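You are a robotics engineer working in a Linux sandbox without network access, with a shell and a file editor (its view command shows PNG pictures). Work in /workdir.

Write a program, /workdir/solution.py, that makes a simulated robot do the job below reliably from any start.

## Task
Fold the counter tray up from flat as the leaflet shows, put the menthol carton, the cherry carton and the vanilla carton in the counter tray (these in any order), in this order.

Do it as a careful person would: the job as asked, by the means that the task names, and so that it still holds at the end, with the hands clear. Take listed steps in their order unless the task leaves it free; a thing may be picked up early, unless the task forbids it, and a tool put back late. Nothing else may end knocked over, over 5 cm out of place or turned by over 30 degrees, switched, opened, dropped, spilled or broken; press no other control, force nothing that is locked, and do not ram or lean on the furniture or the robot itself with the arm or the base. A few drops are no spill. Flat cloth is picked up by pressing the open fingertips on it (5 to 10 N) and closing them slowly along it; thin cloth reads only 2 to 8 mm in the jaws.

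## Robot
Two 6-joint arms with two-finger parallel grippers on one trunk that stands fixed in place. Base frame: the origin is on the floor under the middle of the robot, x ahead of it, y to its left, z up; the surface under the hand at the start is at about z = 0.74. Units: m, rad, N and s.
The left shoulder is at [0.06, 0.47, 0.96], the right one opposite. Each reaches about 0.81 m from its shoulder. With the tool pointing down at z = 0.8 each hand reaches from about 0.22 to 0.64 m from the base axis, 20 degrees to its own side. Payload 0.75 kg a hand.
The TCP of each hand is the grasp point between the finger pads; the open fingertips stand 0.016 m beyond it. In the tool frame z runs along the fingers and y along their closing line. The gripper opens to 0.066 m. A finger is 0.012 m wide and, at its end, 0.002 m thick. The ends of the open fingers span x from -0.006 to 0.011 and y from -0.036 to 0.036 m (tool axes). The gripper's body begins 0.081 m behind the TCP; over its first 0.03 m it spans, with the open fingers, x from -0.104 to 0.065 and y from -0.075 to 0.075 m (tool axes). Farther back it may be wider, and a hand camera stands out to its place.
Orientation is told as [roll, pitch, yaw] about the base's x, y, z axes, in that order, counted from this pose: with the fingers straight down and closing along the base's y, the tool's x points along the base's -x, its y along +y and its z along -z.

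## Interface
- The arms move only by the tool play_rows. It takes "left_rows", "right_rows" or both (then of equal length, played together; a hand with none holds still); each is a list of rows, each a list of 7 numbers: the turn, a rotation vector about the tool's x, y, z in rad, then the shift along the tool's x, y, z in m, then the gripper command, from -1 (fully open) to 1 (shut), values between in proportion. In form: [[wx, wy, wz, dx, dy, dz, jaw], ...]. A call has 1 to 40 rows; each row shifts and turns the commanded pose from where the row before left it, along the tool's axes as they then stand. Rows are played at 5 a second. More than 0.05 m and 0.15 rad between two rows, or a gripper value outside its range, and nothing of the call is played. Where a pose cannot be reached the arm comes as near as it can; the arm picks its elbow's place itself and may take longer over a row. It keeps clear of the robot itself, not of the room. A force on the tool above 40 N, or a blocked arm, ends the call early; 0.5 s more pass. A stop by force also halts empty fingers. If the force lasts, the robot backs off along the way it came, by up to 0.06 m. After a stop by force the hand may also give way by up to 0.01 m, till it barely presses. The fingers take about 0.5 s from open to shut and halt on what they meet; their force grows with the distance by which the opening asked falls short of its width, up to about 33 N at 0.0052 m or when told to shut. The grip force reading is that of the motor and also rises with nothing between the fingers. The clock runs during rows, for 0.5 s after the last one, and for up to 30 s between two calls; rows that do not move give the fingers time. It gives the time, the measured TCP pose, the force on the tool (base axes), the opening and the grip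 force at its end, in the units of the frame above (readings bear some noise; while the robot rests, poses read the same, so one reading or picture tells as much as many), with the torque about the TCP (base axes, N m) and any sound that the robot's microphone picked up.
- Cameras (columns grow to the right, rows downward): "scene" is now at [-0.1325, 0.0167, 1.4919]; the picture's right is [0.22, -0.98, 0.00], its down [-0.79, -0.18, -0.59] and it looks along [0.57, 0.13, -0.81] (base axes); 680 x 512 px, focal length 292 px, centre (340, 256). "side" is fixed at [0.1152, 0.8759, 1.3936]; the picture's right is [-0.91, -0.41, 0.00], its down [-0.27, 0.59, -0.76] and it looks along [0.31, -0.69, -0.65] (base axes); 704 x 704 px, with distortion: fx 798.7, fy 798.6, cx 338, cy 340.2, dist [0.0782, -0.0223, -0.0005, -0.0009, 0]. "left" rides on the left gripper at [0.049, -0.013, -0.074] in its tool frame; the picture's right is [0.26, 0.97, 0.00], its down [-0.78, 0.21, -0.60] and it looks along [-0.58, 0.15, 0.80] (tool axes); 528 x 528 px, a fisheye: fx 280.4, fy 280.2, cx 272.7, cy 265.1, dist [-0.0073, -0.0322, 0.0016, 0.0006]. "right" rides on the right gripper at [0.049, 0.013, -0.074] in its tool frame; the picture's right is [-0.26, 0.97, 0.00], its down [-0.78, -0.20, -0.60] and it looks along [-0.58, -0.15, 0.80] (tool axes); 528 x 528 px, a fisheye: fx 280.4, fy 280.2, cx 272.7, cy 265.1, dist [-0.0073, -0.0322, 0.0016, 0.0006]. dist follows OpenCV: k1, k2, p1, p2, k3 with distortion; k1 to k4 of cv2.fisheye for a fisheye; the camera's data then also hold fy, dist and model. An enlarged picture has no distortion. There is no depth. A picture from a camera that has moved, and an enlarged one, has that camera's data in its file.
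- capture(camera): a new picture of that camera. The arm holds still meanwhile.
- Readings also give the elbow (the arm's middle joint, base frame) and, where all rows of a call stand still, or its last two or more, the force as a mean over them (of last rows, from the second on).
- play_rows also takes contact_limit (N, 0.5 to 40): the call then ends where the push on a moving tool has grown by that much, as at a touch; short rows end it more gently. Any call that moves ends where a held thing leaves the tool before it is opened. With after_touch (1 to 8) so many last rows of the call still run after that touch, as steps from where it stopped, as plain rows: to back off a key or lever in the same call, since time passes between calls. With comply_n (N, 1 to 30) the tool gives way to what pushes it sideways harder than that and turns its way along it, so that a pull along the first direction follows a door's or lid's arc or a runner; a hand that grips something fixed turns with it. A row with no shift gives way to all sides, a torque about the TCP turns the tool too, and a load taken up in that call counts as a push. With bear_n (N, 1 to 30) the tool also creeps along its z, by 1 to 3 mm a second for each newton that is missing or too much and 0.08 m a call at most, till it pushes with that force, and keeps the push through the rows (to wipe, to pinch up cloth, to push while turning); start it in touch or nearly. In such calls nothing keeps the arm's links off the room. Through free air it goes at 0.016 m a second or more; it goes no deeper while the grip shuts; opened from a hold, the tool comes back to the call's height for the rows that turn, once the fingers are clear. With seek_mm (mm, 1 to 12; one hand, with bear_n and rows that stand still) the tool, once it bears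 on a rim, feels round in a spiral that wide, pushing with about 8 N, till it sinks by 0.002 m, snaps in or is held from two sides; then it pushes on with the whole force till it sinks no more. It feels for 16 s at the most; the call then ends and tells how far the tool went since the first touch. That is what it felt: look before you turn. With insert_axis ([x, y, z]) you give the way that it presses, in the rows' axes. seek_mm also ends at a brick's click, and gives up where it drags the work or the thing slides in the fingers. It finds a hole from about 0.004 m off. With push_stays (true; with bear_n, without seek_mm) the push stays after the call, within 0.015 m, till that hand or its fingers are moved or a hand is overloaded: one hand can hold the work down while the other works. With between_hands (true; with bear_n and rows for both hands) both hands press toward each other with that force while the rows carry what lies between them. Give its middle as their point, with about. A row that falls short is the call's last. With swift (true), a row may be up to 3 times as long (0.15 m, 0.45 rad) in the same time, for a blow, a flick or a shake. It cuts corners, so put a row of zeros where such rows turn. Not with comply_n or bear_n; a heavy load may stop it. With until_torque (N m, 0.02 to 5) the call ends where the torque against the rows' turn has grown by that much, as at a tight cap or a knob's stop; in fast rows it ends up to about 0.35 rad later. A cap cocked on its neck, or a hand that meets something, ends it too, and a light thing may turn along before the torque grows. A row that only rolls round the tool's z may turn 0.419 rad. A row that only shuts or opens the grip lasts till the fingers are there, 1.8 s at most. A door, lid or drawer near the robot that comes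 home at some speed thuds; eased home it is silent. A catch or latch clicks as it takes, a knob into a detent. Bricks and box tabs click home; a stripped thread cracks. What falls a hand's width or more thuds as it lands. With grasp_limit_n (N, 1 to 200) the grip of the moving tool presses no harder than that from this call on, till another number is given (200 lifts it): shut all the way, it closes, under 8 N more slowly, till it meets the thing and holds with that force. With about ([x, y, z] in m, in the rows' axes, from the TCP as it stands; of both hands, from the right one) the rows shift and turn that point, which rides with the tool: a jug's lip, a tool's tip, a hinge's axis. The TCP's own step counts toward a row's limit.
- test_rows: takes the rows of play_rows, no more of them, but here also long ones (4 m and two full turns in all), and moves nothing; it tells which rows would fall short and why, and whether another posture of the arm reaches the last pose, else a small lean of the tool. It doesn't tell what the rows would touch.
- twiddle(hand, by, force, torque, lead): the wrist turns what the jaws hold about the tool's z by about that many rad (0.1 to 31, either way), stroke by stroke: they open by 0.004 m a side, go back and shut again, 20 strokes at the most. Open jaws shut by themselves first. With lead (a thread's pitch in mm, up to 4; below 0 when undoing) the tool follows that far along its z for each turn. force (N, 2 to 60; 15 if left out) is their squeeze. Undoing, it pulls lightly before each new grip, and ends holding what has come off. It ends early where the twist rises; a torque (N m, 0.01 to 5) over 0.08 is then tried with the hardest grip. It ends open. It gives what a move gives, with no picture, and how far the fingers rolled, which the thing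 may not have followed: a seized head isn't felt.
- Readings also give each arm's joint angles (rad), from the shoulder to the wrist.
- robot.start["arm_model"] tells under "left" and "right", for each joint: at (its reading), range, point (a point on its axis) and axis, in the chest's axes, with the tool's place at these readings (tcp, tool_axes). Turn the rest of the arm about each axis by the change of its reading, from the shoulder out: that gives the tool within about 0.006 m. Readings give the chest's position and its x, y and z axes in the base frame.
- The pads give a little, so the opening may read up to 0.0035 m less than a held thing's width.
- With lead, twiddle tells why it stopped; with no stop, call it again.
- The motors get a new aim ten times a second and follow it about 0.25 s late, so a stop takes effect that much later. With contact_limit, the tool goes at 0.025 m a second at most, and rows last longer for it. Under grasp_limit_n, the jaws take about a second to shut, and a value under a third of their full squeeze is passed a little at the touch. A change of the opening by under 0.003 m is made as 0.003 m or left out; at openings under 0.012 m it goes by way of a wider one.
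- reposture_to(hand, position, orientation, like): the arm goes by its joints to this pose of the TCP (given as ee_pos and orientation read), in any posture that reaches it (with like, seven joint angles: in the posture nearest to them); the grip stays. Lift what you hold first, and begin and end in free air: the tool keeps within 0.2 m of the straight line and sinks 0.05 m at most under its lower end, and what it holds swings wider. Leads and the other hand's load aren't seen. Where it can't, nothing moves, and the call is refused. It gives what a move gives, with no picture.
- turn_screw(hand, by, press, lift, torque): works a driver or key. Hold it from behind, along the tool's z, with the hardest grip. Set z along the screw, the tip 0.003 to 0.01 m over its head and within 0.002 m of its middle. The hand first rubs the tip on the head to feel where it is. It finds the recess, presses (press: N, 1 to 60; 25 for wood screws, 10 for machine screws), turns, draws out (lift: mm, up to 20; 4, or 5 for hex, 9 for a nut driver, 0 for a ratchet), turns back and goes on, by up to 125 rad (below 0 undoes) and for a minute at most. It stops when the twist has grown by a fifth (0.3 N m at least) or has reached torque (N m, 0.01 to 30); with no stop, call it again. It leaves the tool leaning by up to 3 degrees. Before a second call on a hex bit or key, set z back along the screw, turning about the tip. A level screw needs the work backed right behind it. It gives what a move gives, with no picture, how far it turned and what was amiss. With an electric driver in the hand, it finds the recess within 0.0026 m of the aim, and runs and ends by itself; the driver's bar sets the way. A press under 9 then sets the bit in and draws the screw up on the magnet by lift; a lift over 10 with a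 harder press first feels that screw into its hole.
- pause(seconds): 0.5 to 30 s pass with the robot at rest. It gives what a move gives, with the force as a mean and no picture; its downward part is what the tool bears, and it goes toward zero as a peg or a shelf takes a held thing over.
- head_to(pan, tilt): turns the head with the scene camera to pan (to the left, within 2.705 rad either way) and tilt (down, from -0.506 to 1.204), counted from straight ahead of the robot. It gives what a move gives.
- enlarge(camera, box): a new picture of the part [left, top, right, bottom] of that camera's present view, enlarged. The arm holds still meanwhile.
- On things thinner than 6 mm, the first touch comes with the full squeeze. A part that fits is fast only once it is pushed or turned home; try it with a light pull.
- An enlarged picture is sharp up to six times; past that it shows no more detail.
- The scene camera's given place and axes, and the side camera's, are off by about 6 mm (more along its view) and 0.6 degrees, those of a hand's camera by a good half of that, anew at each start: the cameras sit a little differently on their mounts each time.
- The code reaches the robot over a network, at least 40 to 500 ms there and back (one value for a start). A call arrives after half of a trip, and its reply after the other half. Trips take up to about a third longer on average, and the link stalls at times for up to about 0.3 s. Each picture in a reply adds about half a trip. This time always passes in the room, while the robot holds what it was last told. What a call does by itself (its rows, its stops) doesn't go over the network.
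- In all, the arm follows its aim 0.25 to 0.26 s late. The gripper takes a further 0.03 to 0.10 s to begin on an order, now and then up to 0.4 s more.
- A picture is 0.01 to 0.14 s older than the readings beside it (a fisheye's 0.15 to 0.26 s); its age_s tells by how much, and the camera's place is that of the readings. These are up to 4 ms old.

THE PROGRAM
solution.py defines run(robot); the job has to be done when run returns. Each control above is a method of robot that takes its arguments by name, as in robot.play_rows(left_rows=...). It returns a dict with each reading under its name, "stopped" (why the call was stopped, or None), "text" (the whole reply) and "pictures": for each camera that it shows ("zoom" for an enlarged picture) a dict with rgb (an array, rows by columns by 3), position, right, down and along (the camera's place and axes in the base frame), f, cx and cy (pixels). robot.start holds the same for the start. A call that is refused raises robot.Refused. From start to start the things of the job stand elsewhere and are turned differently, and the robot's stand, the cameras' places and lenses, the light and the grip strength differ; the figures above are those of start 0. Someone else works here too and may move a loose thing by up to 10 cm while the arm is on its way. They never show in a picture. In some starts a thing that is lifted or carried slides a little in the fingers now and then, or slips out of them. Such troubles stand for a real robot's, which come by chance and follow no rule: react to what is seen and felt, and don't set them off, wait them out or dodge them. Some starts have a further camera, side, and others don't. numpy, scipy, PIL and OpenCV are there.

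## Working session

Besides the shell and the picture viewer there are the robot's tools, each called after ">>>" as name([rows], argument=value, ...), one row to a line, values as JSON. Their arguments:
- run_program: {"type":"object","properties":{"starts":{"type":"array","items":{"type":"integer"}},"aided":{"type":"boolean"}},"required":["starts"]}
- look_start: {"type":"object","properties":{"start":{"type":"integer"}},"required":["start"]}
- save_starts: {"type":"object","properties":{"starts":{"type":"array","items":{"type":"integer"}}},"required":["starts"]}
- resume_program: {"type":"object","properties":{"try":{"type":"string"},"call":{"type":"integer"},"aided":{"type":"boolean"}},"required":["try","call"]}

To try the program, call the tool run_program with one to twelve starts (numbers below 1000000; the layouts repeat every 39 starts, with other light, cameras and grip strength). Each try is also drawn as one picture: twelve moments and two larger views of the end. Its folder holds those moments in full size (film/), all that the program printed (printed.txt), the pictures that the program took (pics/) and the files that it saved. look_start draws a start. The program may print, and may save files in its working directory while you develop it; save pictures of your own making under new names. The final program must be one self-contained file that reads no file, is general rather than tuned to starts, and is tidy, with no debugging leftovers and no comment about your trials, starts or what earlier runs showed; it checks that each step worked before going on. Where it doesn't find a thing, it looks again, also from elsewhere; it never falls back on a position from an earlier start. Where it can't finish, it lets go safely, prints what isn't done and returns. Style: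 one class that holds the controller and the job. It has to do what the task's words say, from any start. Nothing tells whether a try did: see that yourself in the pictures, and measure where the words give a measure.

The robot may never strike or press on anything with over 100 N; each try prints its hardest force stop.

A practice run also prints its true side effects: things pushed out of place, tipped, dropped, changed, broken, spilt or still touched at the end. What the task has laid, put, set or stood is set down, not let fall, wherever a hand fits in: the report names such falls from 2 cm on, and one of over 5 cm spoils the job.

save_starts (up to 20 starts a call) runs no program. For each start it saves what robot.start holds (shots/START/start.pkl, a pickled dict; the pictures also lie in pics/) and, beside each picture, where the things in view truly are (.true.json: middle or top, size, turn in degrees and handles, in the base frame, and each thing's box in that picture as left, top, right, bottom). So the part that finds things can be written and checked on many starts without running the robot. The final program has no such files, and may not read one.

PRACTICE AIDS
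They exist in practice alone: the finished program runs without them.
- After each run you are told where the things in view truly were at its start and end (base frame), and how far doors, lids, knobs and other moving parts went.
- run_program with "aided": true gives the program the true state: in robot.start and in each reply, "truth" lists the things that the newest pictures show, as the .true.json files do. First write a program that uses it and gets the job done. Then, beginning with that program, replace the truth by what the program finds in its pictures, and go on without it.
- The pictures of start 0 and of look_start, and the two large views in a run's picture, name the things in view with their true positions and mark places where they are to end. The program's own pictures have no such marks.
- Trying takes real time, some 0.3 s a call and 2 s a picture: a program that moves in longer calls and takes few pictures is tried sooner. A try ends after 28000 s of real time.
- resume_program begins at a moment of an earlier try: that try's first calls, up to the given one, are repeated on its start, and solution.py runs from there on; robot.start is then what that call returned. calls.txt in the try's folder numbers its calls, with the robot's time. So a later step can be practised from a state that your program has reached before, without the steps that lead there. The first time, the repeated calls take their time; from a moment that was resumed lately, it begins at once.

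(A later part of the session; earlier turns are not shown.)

```bash
cd /workdir; cat src/c_arm.py src/d_control.py
```

```text
# ---------------------------------------------------------------------------------------------
# The arms. A side is 1 for the left arm and -1 for the right one.

HAND = {1: 'left', -1: 'right'}
DOWN = np.diag([-1., 1, -1])
FLANGE = np.array([[0, 0, 1], [0, 1, 0], [-1, 0, 0.]])
UPPER_ARM, ELBOW_OFFSET, FOREARM, WRIST = np.hypot(0.3, 0.06), np.arctan2(0.06, 0.3), 0.3, 0.2
JOINT_RANGE = np.array([[-3.054, -1.815, 0.035, -3.054, -1.83, -3.054], [3.054, 1.2217, 3.107, 3.054, 2.199, 3.054]])
FINGERTIP, TIP_WIDTH = np.array([0.003, 0, 0.01575]), 0.012
OPEN, TOGETHER, SHUT = 0.066, 0.0007, 0
# Corners of the gripper's body in the tool frame. Its nose is the part that stands out along -x.
BODY = np.array([(x, s * y, z) for s in SIGNS for x, y, z in (
    (-0.03, 0.077, -0.07), (0.025, 0.077, -0.07), (-0.03, 0.077, -0.1), (0.025, 0.077, -0.1), (0.065, 0.03, -0.066),
    (0.065, 0.03, -0.1), (-0.03, 0.03, -0.07), (-0.065, 0.025, -0.081), (-0.104, 0.025, -0.081), (-0.125, 0.025, -0.12),
    (-0.04, 0.04, -0.15), (0.04, 0.04, -0.15), (-0.04, 0.04, -0.22), (0.04, 0.04, -0.22))])


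def shoulder(side):
    return np.array([0.06, 0.47 * side, 0.96])


def forward(side, q):
    """TCP, tool axes, elbow and wrist for six joint angles."""
    waist = turn(-side * q[0] * Z)
    elbow = shoulder(side) + waist @ turn((q[1] + ELBOW_OFFSET) * Y) @ Z * UPPER_ARM
    forearm = waist @ turn((q[1] + q[2] - np.pi / 2) * Y)
    wrist = elbow + forearm[:, 0] * FOREARM
    axes = forearm @ turn(-side * q[3] * X) @ turn(q[4] * Y) @ turn(-side * q[5] * X) @ FLANGE
    return wrist + WRIST * axes[:, 2], axes, elbow, wrist


def inverse(side, position, axes):
    """The elbow-up joint angles of a tool pose, or None beyond the arm's length."""
    wrist = position - WRIST * axes[:, 2] - shoulder(side)
    length = np.linalg.norm(wrist)
    if length > UPPER_ARM + FOREARM - 1e-4:
        return None
    heading, rise = np.arctan2(wrist[1], wrist[0]), np.arcsin(wrist[2] / length)
    bend = [np.arccos((a ** 2 + length ** 2 - b ** 2) / (2 * a * length))
            for a, b in ((UPPER_ARM, FOREARM), (FOREARM, UPPER_ARM))]
    lift, pitch = np.pi / 2 - rise - bend[0] - ELBOW_OFFSET, bend[1] - rise
    rest = (turn(heading * Z) @ turn(pitch * Y)).T @ axes @ FLANGE.T
    return np.array([-side * heading, lift, pitch - lift + np.pi / 2, -side * np.arctan2(rest[1, 0], -rest[2, 0]),
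                     np.arccos(np.clip(rest[0, 0], -1, 1)), -side * np.arctan2(rest[0, 1], rest[0, 2])])


def joint_torques(side, q, force=0 * Z, lever=0 * Z):
    """Torques that bear the arm's weight and push with a force at a lever from the TCP."""
    offset = forward(side, q)[1].T @ lever

    def work(q):
        position, axes, elbow, wrist = forward(side, q)
        hand = wrist + axes @ [-0.012, 0, 0.085]
        return np.array([9.81 * (0.93 * elbow + 0.45 * wrist + 0.9 * hand)[2], force @ (position + axes @ offset)])

    return (np.array([work(q + 1e-6 * step) for step in np.eye(6)]) - work(q)).T / 1e-6


def aim(tip, axes, gap, finger=0 * Z, force=0 * Z):
    """A waypoint: the tip of the finger on the side that finger points to, or else the middle between the tips."""
    offset = FINGERTIP + Y * np.sign(axes[:, 1] @ finger) * gap / 2
    return SimpleNamespace(position=tip - axes @ offset, tip=tip, axes=axes, gap=gap, force=force)


def varied(point, shift=0 * Z, **changes):
    return SimpleNamespace(**{**vars(point), 'position': point.position + shift, 'tip': point.tip + shift, **changes})


def reachable(side, point):
    q = inverse(side, point.position, point.axes)
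    return q is not None and q[4] > 0.15 and (q > JOINT_RANGE[0] + 0.06).all() and (q < JOINT_RANGE[1] - 0.06).all()


def between(start, end, step, angle):
    """Poses from just after start up to end, on a straight line, in steps no longer than these."""
    swing = rotvec_of(start[1].T @ end[1])
    count = max(1, int(np.ceil(max(np.linalg.norm(end[0] - start[0]) / step, np.linalg.norm(swing) / angle))))
    return [(start[0] + (end[0] - start[0]) * k, start[1] @ turn(swing * k)) for k in np.arange(1, count + 1) / count]


def line(start, end, step=0.015):
    poses = between((start.position, start.axes), (end.position, end.axes), step, 0.11)
    return [varied(end, position - end.position, axes=axes) for position, axes in poses]


def swing(side, start, end):
    """A straight way on which the tool turns as its joints would, so that none runs into a limit."""
    first, last = (inverse(side, point.position, point.axes) for point in (start, end))
    if first is None or last is None:
        raise RuntimeError(f'the {HAND[side]} hand cannot reach that far')
    count = 1 + int(max(np.abs(last - first).max() / 0.1, np.linalg.norm(end.position - start.position) / 0.035))
    return [varied(end, (start.position - end.position) * (1 - k), axes=forward(side, first + (last - first) * k)[1])
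            for k in np.arange(1, count + 1) / count]


def hull(point):
    """Points that outline the hand at a waypoint."""
    fingers = [(x, s * (point.gap / 2 + y), z) for s in SIGNS for x, y, z in (
        (0.003, 0.002, 0.016), (0.003, 0.008, 0.002), (0.003, 0.014, -0.012), (-0.02, 0.026, -0.04), (0.02, 0.026, -0.04))]
    return point.position + np.vstack([fingers, BODY]) @ point.axes.T


def apart(first, second):
    return np.linalg.norm(hull(first)[:, None] - hull(second), axis=2).min()


def local(pose, points):
    origin, axes = lying(pose)
    return (points - origin) @ axes


# ---------------------------------------------------------------------------------------------
# The job

# Poses from which a hand looks at the blank: to its side and towards the robot from the blank's middle, height,
# turn of the nose inward, lean outward and lean towards the robot.
VIEWS = ((0.2, 0.04, 0.18, 75, 5, 0), (0.18, 0.07, 0.14, 35, 15, 10), (0.17, -0.02, 0.1, 90, 22, -10),
         (0.17, 0.05, 0.11, 0, 10, 0), (0.2, 0, 0.08, 0, 35, 0), (0.13, 0.05, 0.07, -45, 12, -10),
         (0.12, -0.03, 0.08, -90, 12, 15), (0.12, 0, 0.08, -90, 25, 0), (0.14, 0.04, 0.07, 85, 10, 8))
UPRIGHT = 88
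SLOT_PITCH = 0.064
GRIP_HEIGHT, GRIP_FORCE = 0.025, 18
MOST_TRIES = 8


class TrayJob:
    """The controller of the two arms, and the job. A step that goes wrong raises RuntimeError."""

    def __init__(self, robot):
        self.robot = robot
        self.arms = {side: SimpleNamespace(
            offsets=np.zeros(6), load=np.zeros(6), bias=np.c_[[0, 0, 0, 3e-3, 2e-3, -2e-3], np.zeros(6)],
            doubt=np.array([np.diag(pair) ** 2 * 1e-6 for pair in ((2, 1), (3, 2), (3, 1.5), (3, 1), (3, 1), (4, 1))]),
            grips=None) for side in SIGNS}
        self.heard = ''
        self.note(robot.start)
        self.scene, self.scene_change = None, np.zeros(6)
        self.sightings, self.placements = [], []
        self.tray, self.bench, self.table, self.last_view = None, None, None, None
        self.cartons, self.unseen = {}, []
        self.done, self.tries, self.wall_bias = set(), Counter(), {sv: 0 for sv in SIGNS}

    # -- Moving the arms ----------------------------------------------------------------------

    def note(self, reply):
        if 'left_ee_pos' in reply:
            for side, arm in self.arms.items():
                hand = HAND[side]
                axes = Rotation.from_euler('xyz', reply[hand + '_orientation']).as_matrix() @ DOWN
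                q = inverse(side, np.array(reply[hand + '_ee_pos']), axes)
                arm.q = np.delete(reply[hand + '_joint angles'], 2) if q is None else q
                arm.gap, arm.push = reply[hand + '_finger_gap'], reply[hand + '_force'][2]
        self.heard += ' '.join(row for row in reply['text'].split('\n') if row.startswith('heard'))
        return reply

    def call(self, control, **arguments):
        try:
            return self.note(getattr(self.robot, control)(**arguments))
        except self.robot.Refused as refusal:
            raise RuntimeError(f'{control} was refused ({refusal})') from None

    def here(self, side, gap=None, finger=0 * Z):
        """The waypoint at which the hand truly is."""
        arm = self.arms[side]
        position, axes = forward(side, arm.q + arm.offsets)[:2]
        point = aim(0 * Z, axes, arm.aim.gap if gap is None else gap, finger)
        return varied(point, position - point.position)

    def give(self, side, q, torques):
        """How far each joint sags under these torques, and the half width of its friction band."""
        bias = self.arms[side].bias
        return (np.array([7, 2.8, 2.2, 9, 8, 30]) * torques * 1e-3 + bias[:, 0],
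                (np.array([3, 10, 3, 3, 4, 3]) + np.array([1, 1.3, 1.1, 1, 1, 0]) * np.abs(torques)) * 1e-3 + bias[:, 1])

    def plan(self, side, path, free):
        """Joint commands that lead the soft joints along a path, allowing for sag, friction and pushes."""
        arm = self.arms[side]
        goals = [inverse(side, point.position, point.axes) for point in path]
        if any(goal is None or (np.abs(goal - np.clip(goal, *JOINT_RANGE)) > 0.01).any() for goal in goals):
            raise RuntimeError(f'the {HAND[side]} hand cannot reach that far')
        q, commands = arm.q if free else arm.goal, [arm.command]
        arm.run, arm.travel = np.zeros(6), 0
        for point, goal in zip(path, np.array(goals) - arm.offsets):
            weight, load = joint_torques(side, goal, point.force, point.tip - point.position)
            sag, friction = self.give(side, goal, weight + load)
            move = np.where(np.abs(goal - q) > 4e-4, goal - q, (load - arm.load) * 1e-3)
            moving = np.abs(move) > 4e-4
            arm.run = np.where(moving, move + arm.run * (move * arm.run > 0), arm.run)
            arm.travel += np.abs(move).max()
            q = np.where(moving, goal, q)
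            resting = np.clip(commands[-1], q + sag - friction, q + sag + friction)
            commands.append(np.clip(np.where(moving, q + sag + np.sign(move) * friction, resting), *JOINT_RANGE))
            arm.load, arm.goal = load, goal
        return commands

    def learn(self, side):
        """Kalman update of each joint's sag and friction from where a move through free air has ended."""
        arm = self.arms[side]
        sag, friction = self.give(side, arm.q, joint_torques(side, arm.q)[0])
        misses = arm.command - arm.q - sag - np.sign(arm.run) * friction
        arm.doubt[:, 0, 0] += min(arm.travel, 1) * 0.003 ** 2
        for joint in np.flatnonzero((np.abs(arm.run) > 0.012) & (np.abs(misses) < 0.02)):
            row, doubt = np.array([1, np.sign(arm.run[joint])]), arm.doubt[joint]
            gain = doubt @ row / (row @ doubt @ row + 0.002 ** 2)
            arm.bias[joint] += gain * misses[joint]
            doubt -= np.outer(gain, row @ doubt)

    def play(self, paths, free=False, **options):
        """Move the hands along their waypoints together; free tells that they touch nothing on the way."""
        count = max(map(len, paths.values()))
        paths = {side: list(path) + [path[-1]] * (count - len(path)) for side, path in paths.items()}
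        poses = {side: [forward(side, q)[:2] for q in self.plan(side, path, free)] for side, path in paths.items()}
        steps = []
        for k in range(count):
            parts = max(len(between(*pose[k:k + 2], 0.049, 0.148)) for pose in poses.values())
            steps += [(k, part / parts, (part + 1) / parts) for part in range(parts)]

        def pose_at(side, k, share):
            (start, axes), (end, last) = poses[side][k:k + 2]
            return start + (end - start) * share, axes @ turn(rotvec_of(axes.T @ last) * share)

        def row(side, k, first, last):
            (start, axes), (end, turned) = pose_at(side, k, first), pose_at(side, k, last)
            jaw = np.clip(1 - 2 * paths[side][k].gap / OPEN, -1, 1)
            return np.r_[rotvec_of(axes.T @ turned), (end - start) @ axes, jaw].tolist()

        for first in range(0, len(steps), 40):
            batch = steps[first:first + 40]
            rows = {HAND[side] + '_rows': [row(side, *step) for step in batch] for side in paths}
            reply = self.call('play_rows', **rows, **options)
            for side in paths:
                self.arms[side].command = inverse(side, *pose_at(side, *batch[-1][::2]))
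                self.arms[side].aim = paths[side][batch[-1][0]]
            if reply['stopped'] or 'out of reach' in reply['text']:
                return self.go_on(reply, paths, batch, free)
        for side in paths if free else ():
            self.learn(side)

    def go_on(self, reply, paths, batch, free):
        """After a stop: finish the move if a card merely yielded in the jaws, else give the step up."""
        aims = {side: [arm.aim] for side, arm in self.arms.items()}
        for side in SIGNS:
            self.take_stock(side)
        row = re.search(r'stopped in row (\d+)', reply['text'])
        carrying = any(arm.grips == 'carton' for arm in self.arms.values())
        if carrying or not row or 'left the tool' not in str(reply['stopped']):
            raise RuntimeError(f'the move was stopped ({reply["stopped"] or "out of reach"})')
        for side in SIGNS:
            self.anchor(side)
        k = batch[min(int(row[1]), len(batch) - 1)][0]
        self.play({**aims, **{side: path[k:] for side, path in paths.items()}}, free)

    def take_stock(self, side):
        """Go on from the measured pose when the arm's command is no longer known."""
        arm = self.arms[side]
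        arm.command = arm.q + self.give(side, arm.q, joint_torques(side, arm.q)[0])[0]
        arm.goal, arm.load, arm.aim = arm.q, np.zeros(6), self.here(side)

    def anchor(self, side):
        """Rows are relative, so set the arm's command outright now and then."""
        command = np.clip(self.arms[side].command, *JOINT_RANGE)
        position, axes = forward(side, command)[:2]
        self.call('reposture_to', hand=HAND[side], position=position.tolist(), like=np.insert(command, 2, 0).tolist(),
                  orientation=Rotation.from_matrix(axes @ DOWN).as_euler('xyz').tolist())

    def go(self, side, point, step=0.015, free=True):
        self.play({side: line(self.arms[side].aim, point, step)}, free)

    def way_to(self, side, point):
        """Up to a height that clears everything on the table, across, and down to the waypoint."""
        flaps = [] if self.tray is None else [self.angle('outer', su) for su in SIGNS]
        height = TABLE + (0.15 if any(15 < flap < 80 for flap in flaps) else 0.1)
        start = self.arms[side].aim
        up, over = (varied(p, Z * max(height - p.position[2], 0), force=0 * Z) for p in (start, point))
        return line(start, up, 0.025) + swing(side, up, over) + line(over, point, 0.025)

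    def travel(self, points):
        self.play({side: self.way_to(side, point) for side, point in points.items()}, free=True)

    def lift(self, sides, height=0.08):
        """Take the pressure off and raise the hands straight up."""
        paths = {}
        for side in sides:
            eased = varied(self.arms[side].aim, 0.002 * Z, force=0 * Z)
            paths[side] = [eased] + line(eased, varied(eased, height * Z))
        self.play(paths)

    def park(self):
        """Both hands to where they hide nothing from the head's camera."""
        self.travel({side: aim(np.array([0.36, 0.46 * side, 0.96]), DOWN, OPEN) for side in SIGNS})
        for side in SIGNS:
            self.anchor(side)

    def press(self, points, force):
        """Lower the fingertips from just above these waypoints and bear down there."""
        points = {side: varied(point, Z * TIP_WIDTH / 2 * abs(point.axes[2, 0])) for side, point in points.items()}
        self.play({side: line(self.arms[side].aim, varied(point, 0.009 * Z), 0.012) for side, point in points.items()}, True)
        self.play({side: [varied(point, z * Z) for z in (0.005, 0.002, 0)] for side, point in points.items()})
        holds = {side: self.here(side) for side in points}
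        asked = dict.fromkeys(points, force)
        for side in points:
            self.arms[side].goal = self.arms[side].q
        for shares in ((0.5, 1), (1,), (1,)):
            self.play({side: [varied(holds[side], force=-Z * asked[side] * k) for k in shares] for side in points})
            if all(self.arms[side].push > force - 2 for side in points):
                return
            asked = {side: min(asked[side] + force - self.arms[side].push, force + 12) for side in points}
        if any(self.arms[side].push < force / 2 for side in points):
            raise RuntimeError('the fingers found nothing to press on')

    def braced(self, side):
        """The hand's present hold, as a function of a further force that it is to withstand."""
        hold = self.arms[side].aim
        return lambda against=0 * Z: varied(hold, force=hold.force - against)

    def is_clear(self, side, point, but=None):
        """Whether the hand reaches this waypoint and keeps off the robot's platform, the stand and the cartons."""
        points = hull(point)
        if not reachable(side, point) or ((points[:, 0] < 0.185) & (points[:, 2] < 0.89)).any():
            return False
        if points[-len(BODY):, 2].min() < TABLE + 0.06 or self.stand_gap(points).min() < 0.012:
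            return False
        return not any((np.abs(local(pose, points)) < CARTON * [0.5, 0.5, 1] + 0.004).all(1).any()
                       for name, pose in self.cartons.items() if name != but)

    def stand_gap(self, points):
        """Distance of points from the leaflet's stand, a board that leans back from its front edge."""
        if self.table is None or self.table.stand is None:
            return np.ones(len(points))
        ends = self.table.stand
        along = unit(ends[1] - ends[0])
        beside, behind, above = ((points - ends.mean(0)) @ np.c_[along, np.cross(along, Z), Z]).T
        return np.max([np.abs(beside) - np.linalg.norm(ends[1] - ends[0]) / 2, 0.4 * above - behind, above - 0.27], 0)
```

```bash
cd /workdir; cat src/e_sense.py; cat dev.py
```

```text
    # -- Looking ------------------------------------------------------------------------------

    def at(self, u, v, z):
        return lying(self.tray)[0] + self.way(u, v, z)

    def way(self, u, v, z=0):
        return spin(Z, self.tray[2]) @ [u, v, z]

    def angle(self, *crease):
        return self.tray[FOLD[crease]]

    def head_view(self, centre, half):
        """An enlarged picture from the head of a rectangle on the table, and its calibrated camera."""
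        camera = moved(camera_of(self.scene), self.scene_change)
        pixels = project(self.scene, camera, table_grid(centre, half, 0.01).reshape(-1, 3))
        size = np.array(self.scene['rgb'].shape[1::-1])
        box = size * min((np.ptp(pixels, axis=0) / size).max(), 1)
        corner = np.clip((pixels.min(0) + pixels.max(0) - box) / 2, 0, size - box)
        reply = self.call('enlarge', camera='scene', box=np.r_[corner, corner + box].astype(int).tolist())
        return read_colours(reply['pictures']['zoom'], camera), camera

    def hand_camera(self, side, q, offsets, mount_change):
        position, axes = forward(side, q + offsets)[:2]
        mount = moved(self.arms[side].mount, mount_change)
        return position + axes @ mount[0], axes @ mount[1]

    def hand_view(self, side):
        arm = self.arms[side]
        picture = self.call('capture', camera=HAND[side])['pictures'][HAND[side]]
        camera = self.hand_camera(side, arm.q, arm.offsets, arm.mount_change)
        return read_colours(picture, camera), camera

    def on_table(self, point, margin=0.):
        cell = np.round((point[:2] - self.table.grid[0, 0, :2]) / self.table.step).astype(int)
        return (cell >= 0).all() and (cell < self.table.room.shape).all() and self.table.room[tuple(cell)] > margin

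    def survey(self):
        """Park the hands, map the table, and find the cartons and the tray."""
        self.park()
        view, camera = self.head_view((0.52, 0), (0.28, 0.6))
        self.table = map_table(view, camera)
        grid = table_grid((0.52, 0), (0.32, 0.66), 0.002)
        found = {name: find_carton(view, camera, grid, name, self.on_table) for name in CARTON_COLOURS}
        self.cartons.update({name: pose for name, pose in found.items() if pose is not None})
        self.unseen = [name for name, pose in found.items() if pose is None]
        if self.tray is None or not self.look_at_tray(True):
            folds = np.zeros(len(FOLD)) if self.tray is None else self.tray[3:]
            self.tray = search_tray(view, camera, np.r_[0.42, 0, 90, folds], (0.25, 0.5), np.arange(0, 180, 4))
            if not self.look_at_tray(True):
                raise RuntimeError('the tray was not found')

    def look_at_tray(self, folds_too=False):
        """Follow the tray from where it was, and tell whether the picture bears the result out."""
        folding = 'squared' in self.done and 'folded' not in self.done
        parts, centre = fold_options(self.tray) if folds_too and folding else {}, self.tray
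        for _ in range(2):
            view, camera = self.head_view(centre[:2] + [0.02, 0], (0.16, 0.27))
            fit = fit_tray(view, camera, np.r_[centre[:3], self.tray[3:]], parts)
            if np.linalg.norm(fit.state[:2] - centre[:2]) < 0.04:
                break
            centre = fit.state
        if fit.share < 0.6:
            return False
        self.tray = fit.state
        if not folding:
            self.tray[3:] = 90 * ('folded' in self.done)
        self.last_view = view, camera
        return True

    def follow_tray(self, within=0.012):
        """Look again in the course of a step, which can go on only if the tray has hardly moved."""
        before = self.tray
        if not self.look_at_tray():
            raise RuntimeError('the tray is not to be seen')
        if np.linalg.norm(self.tray[:2] - before[:2]) > within or abs(self.tray[2] - before[2]) > 6:
            raise RuntimeError('the tray has been moved')

    # -- Calibrating --------------------------------------------------------------------------

    def wake(self):
        """Measure how the hands' cameras sit, and turn the head to the table."""
        for side, arm in self.arms.items():
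            picture = self.robot.start['pictures'][HAND[side]]
            position, axes = forward(side, arm.q)[:2]
            lens = camera_of(picture)
            arm.mount = (lens[0] - position) @ axes, axes.T @ lens[1]
            arm.mount_change, information = fit_mount(picture, arm.gap, arm.mount)
            arm.mount_prior = arm.mount_change, np.linalg.cholesky(information).T
            arm.aim = self.here(side, OPEN)
            self.take_stock(side)
            self.anchor(side)
        self.call('head_to', pan=0, tilt=0.95)
        self.scene = self.call('capture', camera='scene')['pictures']['scene']

    def sight(self, side, view, camera):
        """Keep where a camera (side 0 is the head's) stands to the flat blank, if it sees enough of it."""
        fit = fit_edges(view, camera, self.tray, spread_of(camera=(0.03, 0.05)), (30, 20, 12, 8, 5, 3, 3))
        if fit.count > 80 and fit.share > 0.6:
            floor = np.repeat((0.001, 0.004) if side else (1e-4, 1e-4), 3)
            covariance = 4 * np.linalg.inv(fit.information) + np.diag(floor ** 2)
            self.sightings.append(SimpleNamespace(
                side=side, q=self.arms[side].q if side else None, camera=fit.camera, tray=self.tray[:3].copy(),
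                placement=len(self.placements) - 1, weights=np.linalg.cholesky(np.linalg.inv(covariance)).T))

    def adjust(self):
        """Find the joints' offsets, the cameras' mounts and the blank's places that agree with all sightings."""
        def unpack(x):
            return {1: (x[:6], x[6:12]), -1: (x[12:18], x[18:24])}, x[24:30], x[30:].reshape(-1, 3)

        def misses(x):
            arms, scene, placements = unpack(x)
            terms = [scene / np.repeat((0.01, 0.012), 3)]
            for side, (offsets, mount) in arms.items():
                expected, weights = self.arms[side].mount_prior
                terms += [offsets / np.repeat((0.015, 0.04), 3), weights @ (mount - expected)]
            for seen in self.sightings:
                position, axes = (self.hand_camera(seen.side, seen.q, *arms[seen.side]) if seen.side
                                  else moved(camera_of(self.scene), scene))
                origin, frame = lying(seen.tray)
                placement = placements[seen.placement]
                position, axes = origin + frame @ local(placement, position), spin(Z, seen.tray[2] - placement[2]) @ axes
                terms.append(seen.weights @ np.r_[position - seen.camera[0], rotvec_of(axes @ seen.camera[1].T)])
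            return np.concatenate(terms)

        start = np.concatenate([part for arm in self.arms.values() for part in (arm.offsets, arm.mount_change)]
                               + [self.scene_change, *self.placements])
        result = least_squares(misses, start, loss='soft_l1', f_scale=2.5, x_scale='jac', max_nfev=15)
        arms, self.scene_change, placements = unpack(result.x)
        self.placements, self.tray[:3] = list(placements), placements[-1]
        for side, arm in self.arms.items():
            arm.offsets, arm.mount_change = arms[side]
            arm.aim = self.here(side)

    def calibrate(self, stage, count):
        """Look at the flat blank from this many poses of each hand, and fit the arms and the cameras to that."""
        kept = len(self.sightings)
        self.placements.append(self.tray[:3].copy())
        self.sight(0, *self.last_view)
        for aside, back, height, yaw, outward, backward in VIEWS[:count]:
            points = {}
            for side in SIGNS:
                tip = [np.clip(self.tray[0] - back, 0.3, 0.42), side * np.clip(side * self.tray[1] + aside, 0, 0.5), TABLE + height]
                point = aim(np.array(tip), spin(-side * X, outward) @ spin(-Y, backward) @ spin(-side * Z, yaw) @ DOWN, OPEN)
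                if self.is_clear(side, point):
                    points[side] = point
            if points:
                self.travel(points)
                for side in points:
                    self.sight(side, *self.hand_view(side))
                self.adjust()
        self.park()
        try:
            self.follow_tray(within=0.004)
        except RuntimeError:
            del self.sightings[kept:]
            raise
        if not all(sum(seen.side == side for seen in self.sightings) >= 2 for side in SIGNS):
            raise RuntimeError('a hand saw too little of the blank')
        self.done.add(stage)

import pickle, time, traceback, sys as _sys
np.set_printoptions(precision=1, suppress=True, linewidth=220)
_LOG = open('log.txt', 'w')
def print(*a):
    __import__('builtins').print(*a, file=_LOG, flush=True)
def _caller():
    f = _sys._getframe(2); names = []
    while f and f.f_code.co_name != 'run':
        if f.f_code.co_name not in ('play', 'wrapped'): names.append(f.f_code.co_name)
        f = f.f_back
    return '<'.join(names[:2])
class Done(BaseException): pass
class Dev(TrayJob):
    n = 0; truth = None; t = 0
    def note(self, reply):
        if reply is not self.robot.start: self.n += 1
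        self.t = reply.get('t', self.t)
        if reply.get('truth'): self.truth = {**(self.truth or {}), **{t['name']: t for t in reply['truth']}}
        for l in reply['text'].split('\n'):
            if not l.startswith(('t:', 'left_', 'right_', 'chest', 'head pan', 'left joints allow', 'right joints allow', 'taken', 'stops so far')) and 'times; it has' not in l and reply is not self.robot.start: print('   >>', l[:160])
        if 'left_force' in reply: self.F = {s: np.array(reply[HAND[s] + '_force']) for s in SIGNS}
        return super().note(reply)
    def tru(self):
        T = self.truth
        if not T or 'counter tray' not in T: return ''
        t = T['counter tray']; o = f"({t['centre'][0]*1e3:.0f},{t['centre'][1]*1e3:.0f},{t['yaw']%180:.0f},t{t['tilt']})"
        for n in sorted(T):
            if 'now' in T[n] and abs(T[n]['now']) > 1.5: o += ' ' + ''.join(w[0] for w in n.split()[2:]) + f"={T[n]['now']:.0f}"
        return o
    def play(self, paths, free=False, **kw):
        who = _caller()
        if SPLIT and not free and who.split('<')[0] in SPLIT and max(map(len, paths.values())) > SPLIT[who.split('<')[0]]:
            m = SPLIT[who.split('<')[0]]
            for k in range(0, max(map(len, paths.values())), m): self.logged(who, {s: (p[k:k + m] or p[-1:]) for s, p in paths.items()}, free, **kw)
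            return
        self.logged(who, paths, free, **kw)
    def logged(self, who, paths, free, **kw):
        try: TrayJob.play(self, paths, free, **kw)
        finally:
            o = f'  {self.n} {who}'
            for s in paths:
                a = self.arms[s]; h = self.here(s); tip = (local(self.tray, a.aim.tip) if self.tray is not None else a.aim.tip) * 1e3
                o += f" {HAND[s][0]}@{tip.round().astype(int).tolist()} e{(h.position - a.aim.position) * 1e3} F{self.F[s].round().astype(int).tolist()} g{a.gap * 1e3:.0f}".replace(', ', ',')
            if not who.startswith('travel') or max(np.linalg.norm(self.here(s).position - self.arms[s].aim.position) for s in paths) > 0.003: print(o, '' if free else self.tru())
            if who.split('<')[0] in PICS and not free and 'side' in self.robot.start['pictures']: self.note(self.robot.capture(camera='side'))
    def look_at_tray(self, folds_too=False):
        before = self.tray.copy(); ok = super().look_at_tray(folds_too); s = self.tray
        v, cam = self.seen_last
        pickle.dump(dict(jpg=cv2.imencode('.png', v['rgb'])[1], meta={k: x for k, x in v.items() if not (isinstance(x, np.ndarray) and x.ndim > 1)}, cam=cam, before=before, after=s.copy(), truth=self.truth, folds_too=folds_too, done=set(self.done)), open(f'look_{self.n}.pkl', 'wb'))
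        names = 'bw fw rbe rfe lbe lfe row rwt riw low lwt liw'.split()
        print(' LOOK' if folds_too else '  look', self.n, ok, f"({s[0]*1e3:.1f},{s[1]*1e3:.1f},{s[2]:.1f})", ' '.join(f'{n}={a:.1f}' for n, a in zip(names, s[3:]) if abs(a) > 2.5 and folds_too), '| true', self.tru() if folds_too else self.tru().split(' ')[0])
        return ok
    def head_view(self, *a):
        self.seen_last = super().head_view(*a); return self.seen_last
    def sight(self, side, view, camera):
        k = len(self.sightings); super().sight(side, view, camera)
        print('  sight', side, (self.sightings[-1].camera[0] - camera[0]) * 1e3 if len(self.sightings) > k else 'none')
    def calibrate(self, stage, count):
        super().calibrate(stage, count)
        print('  cal', [np.degrees(a.offsets) for a in self.arms.values()], self.scene_change * 1e3)
    def next_step(self):
        step = super().next_step()
        cs = ' '.join(f"{n[0]}({p[0]*1e3:.0f},{p[1]*1e3:.0f},{p[2]%180:.0f})" for n, p in self.cartons.items())
        if cs != getattr(self, 'cs', '') and (not step or step[0].__name__ in ('calibrate', 'put_aside', 'put_in', 'drag_tray', 'seek_carton')): print('  cartons', cs, 'unseen', self.unseen, 'stand', None if self.table.stand is None else self.table.stand[:, :2].ravel() * 100, 'bench', self.bench if self.bench is None else self.bench * [1e3, 1e3, 1])
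        self.cs = cs
        print('STEP', self.n, f't={self.t:.0f} real={time.time() - T0:.0f}', step and (step[0].__name__, *step[1:]))
        self.steps = getattr(self, 'steps', 0) + 1
        if step and (step[0].__name__ in UNTIL or self.steps > MAXSTEPS): raise Done
        return step
    def survey(self):
        d = {k: v for k, v in vars(self).items() if k not in ('robot', 'last_view', 'steps', 'seen_last')}
        d['scene'] = {**d['scene'], 'rgb': np.zeros(d['scene']['rgb'].shape[:2] + (0,))}; d['table'] = None; d['tries'] = {(k[0].__name__, *k[1:]): n for k, n in self.tries.items()}
        pickle.dump(d, open(f'state_{self.n}.pkl', 'wb')); print('MARK', self.n)
        super().survey()
    def wake(self):
        if STATE is None: return super().wake()
        vars(self).update(STATE); self.tries = Counter({(getattr(self, k[0]), *k[1:]): n for k, n in STATE['tries'].items()})
def run(robot):
    global T0; T0 = time.time()
    try: Dev(robot).run()
    except Done: pass
    except Exception: print(traceback.format_exc())
```

```bash
cd /workdir; cat src/f_fold.py
```

```text
    # -- Bringing the tray to where both hands can work on it -----------------------------------

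    def choose_bench(self):
        """The x, y, yaw for the tray that keeps it on the table, off the stand and within reach."""
        def cost(pose):
            origin, axes = lying(pose)
            far = origin + np.array([(u, -0.115, 0) for u in (-0.15, -0.05, 0.05, 0.15)]) @ axes.T
            near = origin + np.array([(u, 0.115, 0) for u in (-0.12, 0.12)]) @ axes.T
            floor = origin + np.array([(u, FLOOR_V, 0) for u in (-FLOOR_U, FLOOR_U)]) @ axes.T
            return (abs(pose[0] - 0.39) + abs(pose[1]) / 2 + abs(pose[2] - 90) / 1000
                    + 3 * max(0.05 - self.stand_gap(far).min(), 0) + 4 * max(0.265 - near[:, 0].min(), 0)
                    + sum(0.02 for corner in floor for margin in (0, 0.01, 0.02) if not self.on_table(corner, margin)))

        return np.array(min(itertools.product(np.arange(0.37, 0.431, 0.005), np.arange(-0.04, 0.041, 0.02),
                                              range(78, 103, 4)), key=cost))

    def off_bench(self):
        """Whether the tray lies too far from its place; the fine calibration needs it closer than the folding."""
        slack = np.array([0.012, 0.03, 7] if 'squared' in self.done else [0.006, 0.015, 3])
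        return (np.abs(self.tray[:3] - self.bench) > slack).any()

    def drag_points(self, side, poses, spots):
        """For each of these spots on the tray at which the hand can follow it along poses: its waypoints."""
        found = {}
        for spot in spots:
            for lean, yaw in itertools.product((10, 20, 30), (-90, 0, 90)):
                tips = [origin + axes @ [*spot, CARD] for origin, axes in map(lying, poses)]
                toward = unit(np.cross(Z, shoulder(side) - tips[len(tips) // 2]))
                axes = spin(toward, lean) @ spin(-side * Z, yaw) @ DOWN
                path = [aim(tip, axes, TOGETHER) for tip in tips]
                if all(self.is_clear(side, point) for point in path) and reachable(side, varied(path[0], 0.09 * Z)):
                    found[spot, lean, yaw] = path
        return found

    def drag_tray(self):
        """Slide the tray along under the fingertips: with both hands it turns too, with one it only shifts."""
        poses = np.linspace(self.tray[:3], self.bench, 5)
        flat = max(self.angle('wall', sv) for sv in SIGNS) < 30
        spots = [(0.142, 0), (0.142, -0.04), (0.085, 0), (0.085, -0.04), (0.085, 0.04), (0.03, -0.04)] if flat else [(0.06, 0)]
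        paths = None
        if abs(self.bench[2] - self.tray[2]) > 2:
            left, right = (self.drag_points(side, poses, [(side * u, v) for u, v in spots]) for side in SIGNS)
            pairs = sorted(itertools.product(left, right), key=lambda pair: pair[1][0][0] - pair[0][0][0])
            paths = next(({1: left[a], -1: right[b]} for a, b in pairs
                          if min(map(apart, left[a], right[b])) > 0.045), None)
        poses[:, 2] = self.tray[2]
        for share, side in itertools.product((1, 0.5), sorted(SIGNS, key=lambda side: -side * self.tray[1])):
            if paths is None:
                singles = self.drag_points(side, poses[0] + share * (poses - poses[0]),
                                           [(0, 0)] + [(s * u, v) for u, v in spots for s in (side, -side)])
                paths = next(({side: path} for path in singles.values()), None)
        if paths is None:
            raise RuntimeError('the tray is out of reach')
        self.travel({side: varied(path[0], 0.07 * Z) for side, path in paths.items()})
        self.follow_tray()
        self.press({side: path[0] for side, path in paths.items()}, 14)
        slides = {}
        count = 2 + int(max(np.linalg.norm(path[-1].tip - path[0].tip) for path in paths.values()) / 0.012)
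        for side, path in paths.items():
            hold, shifts = self.arms[side].aim, np.array([point.tip - path[0].tip for point in path])
            shifts = np.array([np.interp(np.linspace(0, 4, count + 1), range(5), column) for column in shifts.T]).T
            slides[side] = [varied(hold, shift, force=hold.force + 3 * unit(shift - last + 1e-9 * Z))
                            for last, shift in zip(shifts, shifts[1:])] + [varied(hold, shifts[-1])]
        self.play(slides)
        self.lift(paths)

    # -- Folding --------------------------------------------------------------------------------

    def tool(self, out, tilt, nose, lean=0):
        """Tool axes that close along out and turn the nose to nose; the wrist leans to out by tilt, to nose by lean."""
        across = out * cosd(tilt) - Z * sind(tilt)
        along = -(out * sind(tilt) + Z * cosd(tilt))
        across *= -np.sign(np.cross(across, along) @ nose)
        along = along * cosd(lean) - nose * sind(lean)
        return np.c_[np.cross(across, along), across, along]

    def least_lean(self, side, path_for, least=0):
        """The smallest lean to the hand's own side with which it reaches all of path_for(lean)."""
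        for lean in range(least, 41, 5):
            if all(reachable(side, point) for point in path_for(lean)):
                return lean
        raise RuntimeError('the tray is out of reach')

    def hold_down(self, side, u, v, axes, force, others=None):
        """Pin the card to the table with shut fingers, while the other hand may go to wait at a waypoint."""
        self.travel({side: aim(self.at(u, v, 0.075), axes, TOGETHER), **(others or {})})
        self.follow_tray()
        self.press({side: aim(self.at(u, v, CARD), axes, TOGETHER)}, force)
        if abs(v) < FLOOR_V or self.angle('wall', -1) < 3:
            self.follow_tray()
        return self.braced(side)

    def pin_far_wall(self, side, u, others=None):
        def point(lean, z=0.):
            return aim(self.at(u, -0.078, z), self.tool(self.way(0, 1), -5, self.way(-side, 0), -lean), TOGETHER)

        lean = self.least_lean(side, lambda lean: [point(lean), point(lean, 0.1)], 10)
        return self.hold_down(side, u, -0.078, point(lean).axes, 21, others)

    def near_edge(self, side, pivot, angle, beyond=0., push=0., rise=0., tilt=10, depth=0., lean=0):
        """A waypoint for the outer finger's pad on the blank's near edge, as that swings up about the far crease."""
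        out, up = (self.way(0, cosd(a), sind(a)) for a in (angle, angle + 90))
        axes = self.tool(self.way(0, 1), tilt, self.way(-side, 0), -lean)
        tip = pivot + out * (2 * FLOOR_V + WALL + beyond) + axes[:, 2] * depth - self.way(0, 0.096 * depth)
        return aim(tip, axes, 0.04, self.way(0, 1), rise * up - push * (out + self.way(0.11 * side, 0)))

    def crack(self):
        """Start the far crease: pin the far wall, and lift the near edge by the friction of a finger pushed on it."""
        side, other, u = -1, 1, -0.06

        def beside(z):
            return varied(self.near_edge(side, self.at(u, -FLOOR_V, 0), 0, 0.005), z * Z)

        brace = self.pin_far_wall(other, 0.01, {side: beside(0.075)})
        self.go(side, beside(0.008), 0.012)
        self.go(side, beside(-0.002), 0.004, free=False)
        arm = self.arms[side]
        arm.goal = arm.q
        pivot = self.at(u, -FLOOR_V, self.here(side, finger=self.way(0, 1)).tip[2] - TABLE + 0.0003)
        outward, gap = self.way(-0.11, 1), arm.gap

        def play(points, shares):
            self.play({side: points, other: [brace(-outward * push * share) for share in shares]})

        def edge(*numbers):
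            return self.near_edge(side, pivot, *numbers)

        push = 9
        play([edge(0, 0.003, 0, -1), edge(0, 0, 0, -2), edge(0, -0.001, push / 2, -2), edge(0, -0.002, push, -3)],
             (0, 0, 0.25, 0.5))
        # The finger gives a little under the push, which tells that the push has arrived.
        while arm.gap - gap < 0.0015 and push < 12:
            push += 1.5
            play([edge(0, -0.002, push, -3)], [0.5])
        play([edge(a, -0.002, push, min(2.5, 0.2 * a)) for a in (0, 0, *ramp(0, 32, 2))]
             + [edge(a, -0.002, push) for a in ramp(32, 10, 2.5)], [0.5])
        play([edge(10), edge(10, 0.005), edge(10, 0.01)], (0.25, 0))
        self.lift(SIGNS)

    def raise_near_wall(self):
        """Pin the far wall so that the rest tips up, get a finger under the near wall, grip that and fold it over."""
        side, other, u = -1, 1, -0.06
        start = np.clip(self.angle('wall', -1) - 3, 3, 25)

        def edge(*numbers):
            return self.near_edge(side, self.at(u, -FLOOR_V, 0.002), *numbers)

        def forked(floor, wall, lean, force=0., gap=SHUT):
            tip = self.at(u, -FLOOR_V, 0.003) + sum(length * self.way(0, cosd(a), sind(a))
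                                                    for length, a in ((2 * FLOOR_V, floor), (0.017, wall)))
            axes = self.tool(self.way(0, 1), 90 - wall, self.way(-side, 0), -lean)
            return aim(tip + self.way(0, 0.0015) * (gap > 0), axes, gap, self.way(0, 1), -force * Z)

        def lifting(angle):
            push = np.interp(angle, [start, start + 3, 30, 40], [0, 4, 4, 0])
            tilt, depth, leaning = (np.interp(angle, [start, max(start + 3, 17), 45], values)
                                    for values in ((20, 20, 40), (0.01, 0.012, 0.037), (0, 0, lean)))
            return edge(angle, -0.0005 * push, push, 2.5, tilt, depth, leaning)

        lean = self.least_lean(side, lambda lean: [forked(0, 133, lean), forked(0, 75, lean), forked(45, 50, lean)])
        self.pin_far_wall(other, 0.01, {side: varied(edge(0, 0.008, 0, 0, 12), 0.11 * Z)})
        self.go(side, edge(start, 0.008, 0, 0, 14, 0.01))
        self.play({side: [edge(start, 0.004, 0, 0, 20, 0.01), edge(start, 0, 0, 0, 20, 0.01)]
                   + [lifting(a) for a in ramp(start, 45, 2.5)]})
        self.play({side: [forked(45, 47, lean, 0, gap) for gap in (0.03, 0.02, 0.012, 0.005, SHUT, SHUT, SHUT)]})
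        self.arms[side].grips = 'card'
        self.play({side: [forked(a, a + 2, lean) for a in (*ramp(45, 55, 2.5), *ramp(55, 35, 5))]})
        self.lift([other], 0.04)
        self.go(other, varied(self.arms[other].aim, self.way(0.19 * other, 0, 0.14)), 0.03)
        corners = [(35, 37), (20, 55), (0, 75), (0, 95), (0, 115), (0, 133)]
        self.play({side: [forked(floor, wall, lean, np.interp(wall, [50, 130], [2, 9]))
                          for a, b in zip(corners, corners[1:]) for floor, wall in np.linspace(a, b, 6)[1:]]})
        let_go = varied(forked(0, 70, lean), gap=0.024)
        self.play({side: [forked(0, wall, lean, 2) for wall in ramp(133, 70, 6)] + [let_go] * 2})
        self.arms[side].grips = None
        self.go(side, varied(let_go, 0.06 * self.way(0, cosd(70), sind(70))))

    def work_wall(self, sv, hold_v, first):
        """Pin the floor with one hand and bring the other to first(side, axes), outside a long wall."""
        side = 1 if self.tray[1] > -0.01 else -1
        axes = {s: self.tool(self.way(0, 1), 0, self.way(s, 0), 25) for s in SIGNS}
        self.hold_down(-side, -0.03 * side, sv * hold_v, axes[-side], 22)
        point = first(side, axes[side])
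        self.travel({side: varied(point, self.way(0.03 * side, 0, 0.07))})
        self.go(side, point)
        return side, axes[side]

    def on_wall(self, side, sv, angle, radius):
        """A point on the outside of a long wall at this fold, and the direction that folds it further."""
        along, inward = (self.way(0, sv * cosd(a), sind(a)) for a in (angle, angle + 90))
        return self.at(0.02 * side, sv * FLOOR_V, CARD / 2) + along * radius - inward * CARD / 2, inward

    def scoop_wall(self, sv):
        """Swing a long wall that has been started up past upright, on the pad of one open finger."""
        start = max(self.angle('wall', sv) - 4, 8)

        def point(side, axes, angle, share=1., clear=0.):
            edge, inward = self.on_wall(side, sv, angle, np.interp(angle, [80, 95], [WALL, 0.044]) + clear)
            depth = np.interp(angle, [8, 20, 80, 95], [0.002, 0.01, 0.012, 0])
            force = 6 * inward + self.way(0, -sv) * np.interp(angle, [20, 70], [6, 0])
            return aim(edge - depth * Z, axes, np.interp(angle, [30, 70], [0.06, 0.03]), self.way(0, sv), force * share)

        side, axes = self.work_wall(sv, 0.02, lambda side, axes: point(side, axes, start, 0, 0.008))
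        brace = self.braced(-side)
        path = [point(side, axes, start, share) for share in (0, 0.5, 1)] + [point(side, axes, a) for a in ramp(start, 104, 6)]
        path += [point(side, axes, a, 0, 0.003) for a in ramp(104, 45, 10)]
        self.play({side: path, -side: [brace(0.5 * p.force * [1, 1, 0]) for p in path]})
        self.lift(SIGNS)

    def crease_wall(self, sv):
        """Press a long wall far over a few times, so that it springs back no farther than upright."""
        def point(side, axes, angle, force=0., radius=0.045):
            tip, inward = self.on_wall(side, sv, angle, radius)
            return aim(tip - inward * CARD / 2, axes, TOGETHER, force=inward * min(force, 7) - Z * max(force - 7, 0))

        wall = self.angle('wall', sv)
        start, rounds = min(wall - 20, 55), self.tries[self.crease_wall, sv]
        side, axes = self.work_wall(sv, -0.02, lambda side, axes: point(side, axes, start, 0, 0.048))
        for cycle in range(3 if wall < 80 else 1):
            force = min(16 + 3 * (cycle + rounds), 28)
            self.play({side: [point(side, axes, a, np.interp(a, [65, 125, 135, 146], [0, 7, 7, force]), 0.045 + 0.003 * (a > 135))
                              for a in (*ramp(start, 130, 10), *ramp(130, 146, 4), 146, 146, 146, 146)]})
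            self.play({side: [point(side, axes, a) for a in (146, 135, 125, 110, 100, 90, 80, 70, 60)]})
        self.go(side, varied(self.arms[side].aim, self.way(0.04 * side, 0, 0.06)))
        self.lift([-side])

    def fold_ear(self, su, sv):
        """Sweep an ear round into the tray and pinch it against its wall, which the other hand props outward."""
        side, out = su, self.way(0, sv)

        def propping(tilt):
            return self.tool(out, tilt, self.way(-side, 0), 18)

        self.hold_down(-side, -0.012 * su, sv * 0.03, propping(0), 18)
        hold = self.arms[-side].aim
        props = [aim(hold.tip, propping(tilt), TOGETHER, force=hold.force) for tilt in (0, 4, 8, 11)]
        self.play({-side: props[1:]})
        self.follow_tray()
        axes = self.tool(self.way(0, sv), 0, self.way(su, 0), 12)

        def inner_finger(u, v, gap):
            return aim(self.at(su * u, sv * v, 0.027), axes, gap, -out)

        def sweeping(angle):
            v = FLOOR_V + 0.006 - 0.036 * sind(angle)
            return inner_finger(EAR_U + 0.036 * cosd(angle), v, np.clip(0.092 - v, 0.01, 0.056))

        def pinching(gap):
            return inner_finger(0.095, 0.067 - gap, gap)

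        start = np.clip(self.angle('ear', su, sv) - 35, -85, 20)
        self.travel({side: varied(sweeping(start), 0.06 * Z)})
        self.go(side, sweeping(start))
        self.play({side: [sweeping(a) for a in ramp(start, 120, 15)]})
        self.play({side: [pinching(gap) for gap in (0.045, 0.036, 0.03, 0.021, 0.012, 0.012, 0.012)]})
        self.play({side: [pinching(0.03), pinching(0.036)] + [varied(sweeping(a)) for a in (120, 105, 90, 75, 60, 45)]})
        self.lift([side], 0.06)
        self.play({-side: props[::-2]})
        self.lift([-side])

    def grip_wall(self, side, sv):
        """Take a long wall between the fingers; gives the waypoint for a fold of the wall and a tilt of the tray."""
        def point(fold, force=0., tilt=0., gap=SHUT):
            reach = self.way(0, sv * (2 * FLOOR_V + 0.0185 * cosd(fold)), CARD / 2 + 0.0185 * sind(fold))
            tip = self.at(0.03 * side, -sv * FLOOR_V, 0) + spin(self.way(sv, 0), tilt) @ reach
            return aim(tip, self.tool(self.way(0, sv), 90 - fold - tilt, self.way(-side, 0), -20), gap, force=-force * Z)

        fold = min(self.angle('wall', sv), 86)
        self.travel({side: varied(point(fold, gap=0.045), self.way(0, 0.006 * sv, 0.06))})
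        self.follow_tray()
        self.go(side, varied(point(fold, gap=0.045), 0.002 * Z))
        self.play({side: [point(fold, gap=gap) for gap in (0.035, 0.025, 0.015, 0.005, SHUT, SHUT, SHUT)]})
        self.arms[side].grips = 'card'
        return point

    def release_wall(self, side, point, sv):
        fold = UPRIGHT + 1 + self.wall_bias[sv]
        self.play({side: [point(fold - short, 5) for short in (4, 2, 0, 0)]
                   + [point(fold, 2, 0, gap) for gap in (0.004, 0.01, 0.02, 0.03, 0.045)]})
        self.arms[side].grips = None
        self.lift([side])

    def set_wall(self, sv):
        """Stand a long wall just short of upright, where its ears fit under the top of the end wall."""
        if ('set', sv) in self.done:
            self.wall_bias[sv] = np.clip(self.wall_bias[sv] + UPRIGHT - self.angle('wall', sv), -4, 6)
        side = -1 if self.angle('outer', -1) < 15 else 1
        self.release_wall(side, self.grip_wall(side, sv), sv)
        self.done.add(('set', sv))

    def raise_end(self, su):
        """Tilt the tray by its near wall, get a finger under an end flap and swing that up."""
        side, out = su, self.way(su, 0)
        wall = self.grip_wall(-side, 1)
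        self.follow_tray()

        def finger(tip, tilt=28, force=0 * Z):
            return aim(tip, self.tool(out, tilt, self.way(0, -1)), 0.04, out, force)

        def swinging(angle):
            along, up = (self.way(su * cosd(a), 0, sind(a)) for a in (angle, angle + 90))
            crease = self.at(su * (FLOOR_U + CARD / 2), np.interp(angle, [10, 50], [0.015, 0]), 0)
            return finger(crease + along * np.interp(angle, [3, 12, 40, 70], [0.1, 0.097, 0.089, 0.08]),
                          np.interp(angle, [12, 45, 90], [28, 38, 8]), 1.5 * up)

        self.play({-side: [wall(86, 0, tilt) for tilt in (0, 4, 8, 12, 15)]})
        self.travel({side: finger(self.at(su * 0.24, 0.015, 0.07))})
        self.go(side, finger(self.at(su * 0.24, 0.015, 0.006)))
        self.go(side, finger(self.at(su * 0.219, 0.015, 0.006)), 0.01)
        self.play({side: [swinging(a) for a in (4, 5, 6, 7, 8, 8)],
                   -side: [wall(86, force, tilt) for force, tilt in ((0, 12), (0, 8), (0, 4), (2, 0), (8, 0), (13, 0))]})
        self.play({side: [swinging(a) for a in (*ramp(8, 92, 6), *ramp(92, 30, 9))]})
        self.go(side, varied(self.arms[side].aim, 0.07 * unit(out + Z), force=0 * Z))
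        self.release_wall(-side, wall, 1)

    def roll_end(self, su):
        """Roll an end flap over the ears, and push its inner wall home with a finger that slides upward on it."""
        side, out = su, self.way(su, 0)
        brace = self.hold_down(-side, -0.015 * su, 0, self.tool(self.way(0, 1), 0, -out, 22), 22)

        def along(angle):
            return self.way(su * cosd(angle), 0, sind(angle))

        def on_flap(outer, bend, radius):
            return (self.at(su * FLOOR_U, 0, CARD / 2) + OUTER * along(outer) + TOP * along(outer + rolled(bend)[0])
                    + radius * along(outer + bend) + CARD / 2 * along(outer + bend - 90))

        def finger(tip, tilt, force=0 * Z):
            return aim(tip + 0.001 * out, self.tool(out, tilt, self.way(0, -1)), 0.06, -out, force)

        first = finger(on_flap(32, 0, 0.035) + 0.01 * out, 32)
        self.travel({side: varied(first, 0.05 * Z + 0.02 * out)})
        self.go(side, first)
        self.play({side: [finger(on_flap(outer, 0, 0.033), 35) for outer in ramp(30, 90, 8)] + [
            finger(on_flap(90, bend, np.interp(bend, [90, 150], [0.033, 0.045])),
                   np.interp(bend, [0, 90, 120, 150], [35, 30, 15, 5]), 3 * along(180 + bend))
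            for bend in (*ramp(0, 120, 10), *ramp(120, 158, 6.5))]})
        pushes = np.repeat([min(3 + 3.5 * k, 16) for k in range(1, 9)], 3)
        start = on_flap(90, 158, 0.045)
        self.play({side: [finger(start + (0.0022 * out + 0.0012 * Z) * (k // 3 + 1), np.interp(k, [0, 15], [5, 2]),
                                 push * (out + 0.55 * Z)) for k, push in enumerate(pushes)],
                   -side: [brace(0.8 * push * out) for push in pushes]})
        self.arms[side].goal = self.arms[side].q
        home = self.here(side, finger=-out)
        self.play({side: [varied(home, force=push * out) for push in (12, 8, 4, 2)]
                   + [varied(home, -back * out) for back in (0.002, 0.005, 0.01)],
                   -side: [brace(0.8 * push * out) for push in (12, 8, 4, 2, 0)]})
        self.lift(SIGNS)

    def seat_end(self, su):
        """Press on the top of a rolled end till its tabs click into the floor."""
        side, axes = su, self.tool(self.way(0, 1), 0, self.way(su, 0))
        self.travel({side: aim(self.at(su * 0.11, 0, 0.11), axes, 0.02)})
        self.follow_tray()
        self.press({side: aim(self.at(su * 0.11, 0, 0.058), axes, 0.02)}, 22)
        self.lift([side], 0.05)
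        if 'click' in self.heard or self.tries[self.seat_end, su] > 1:
            self.done.add(('seated', su))
```

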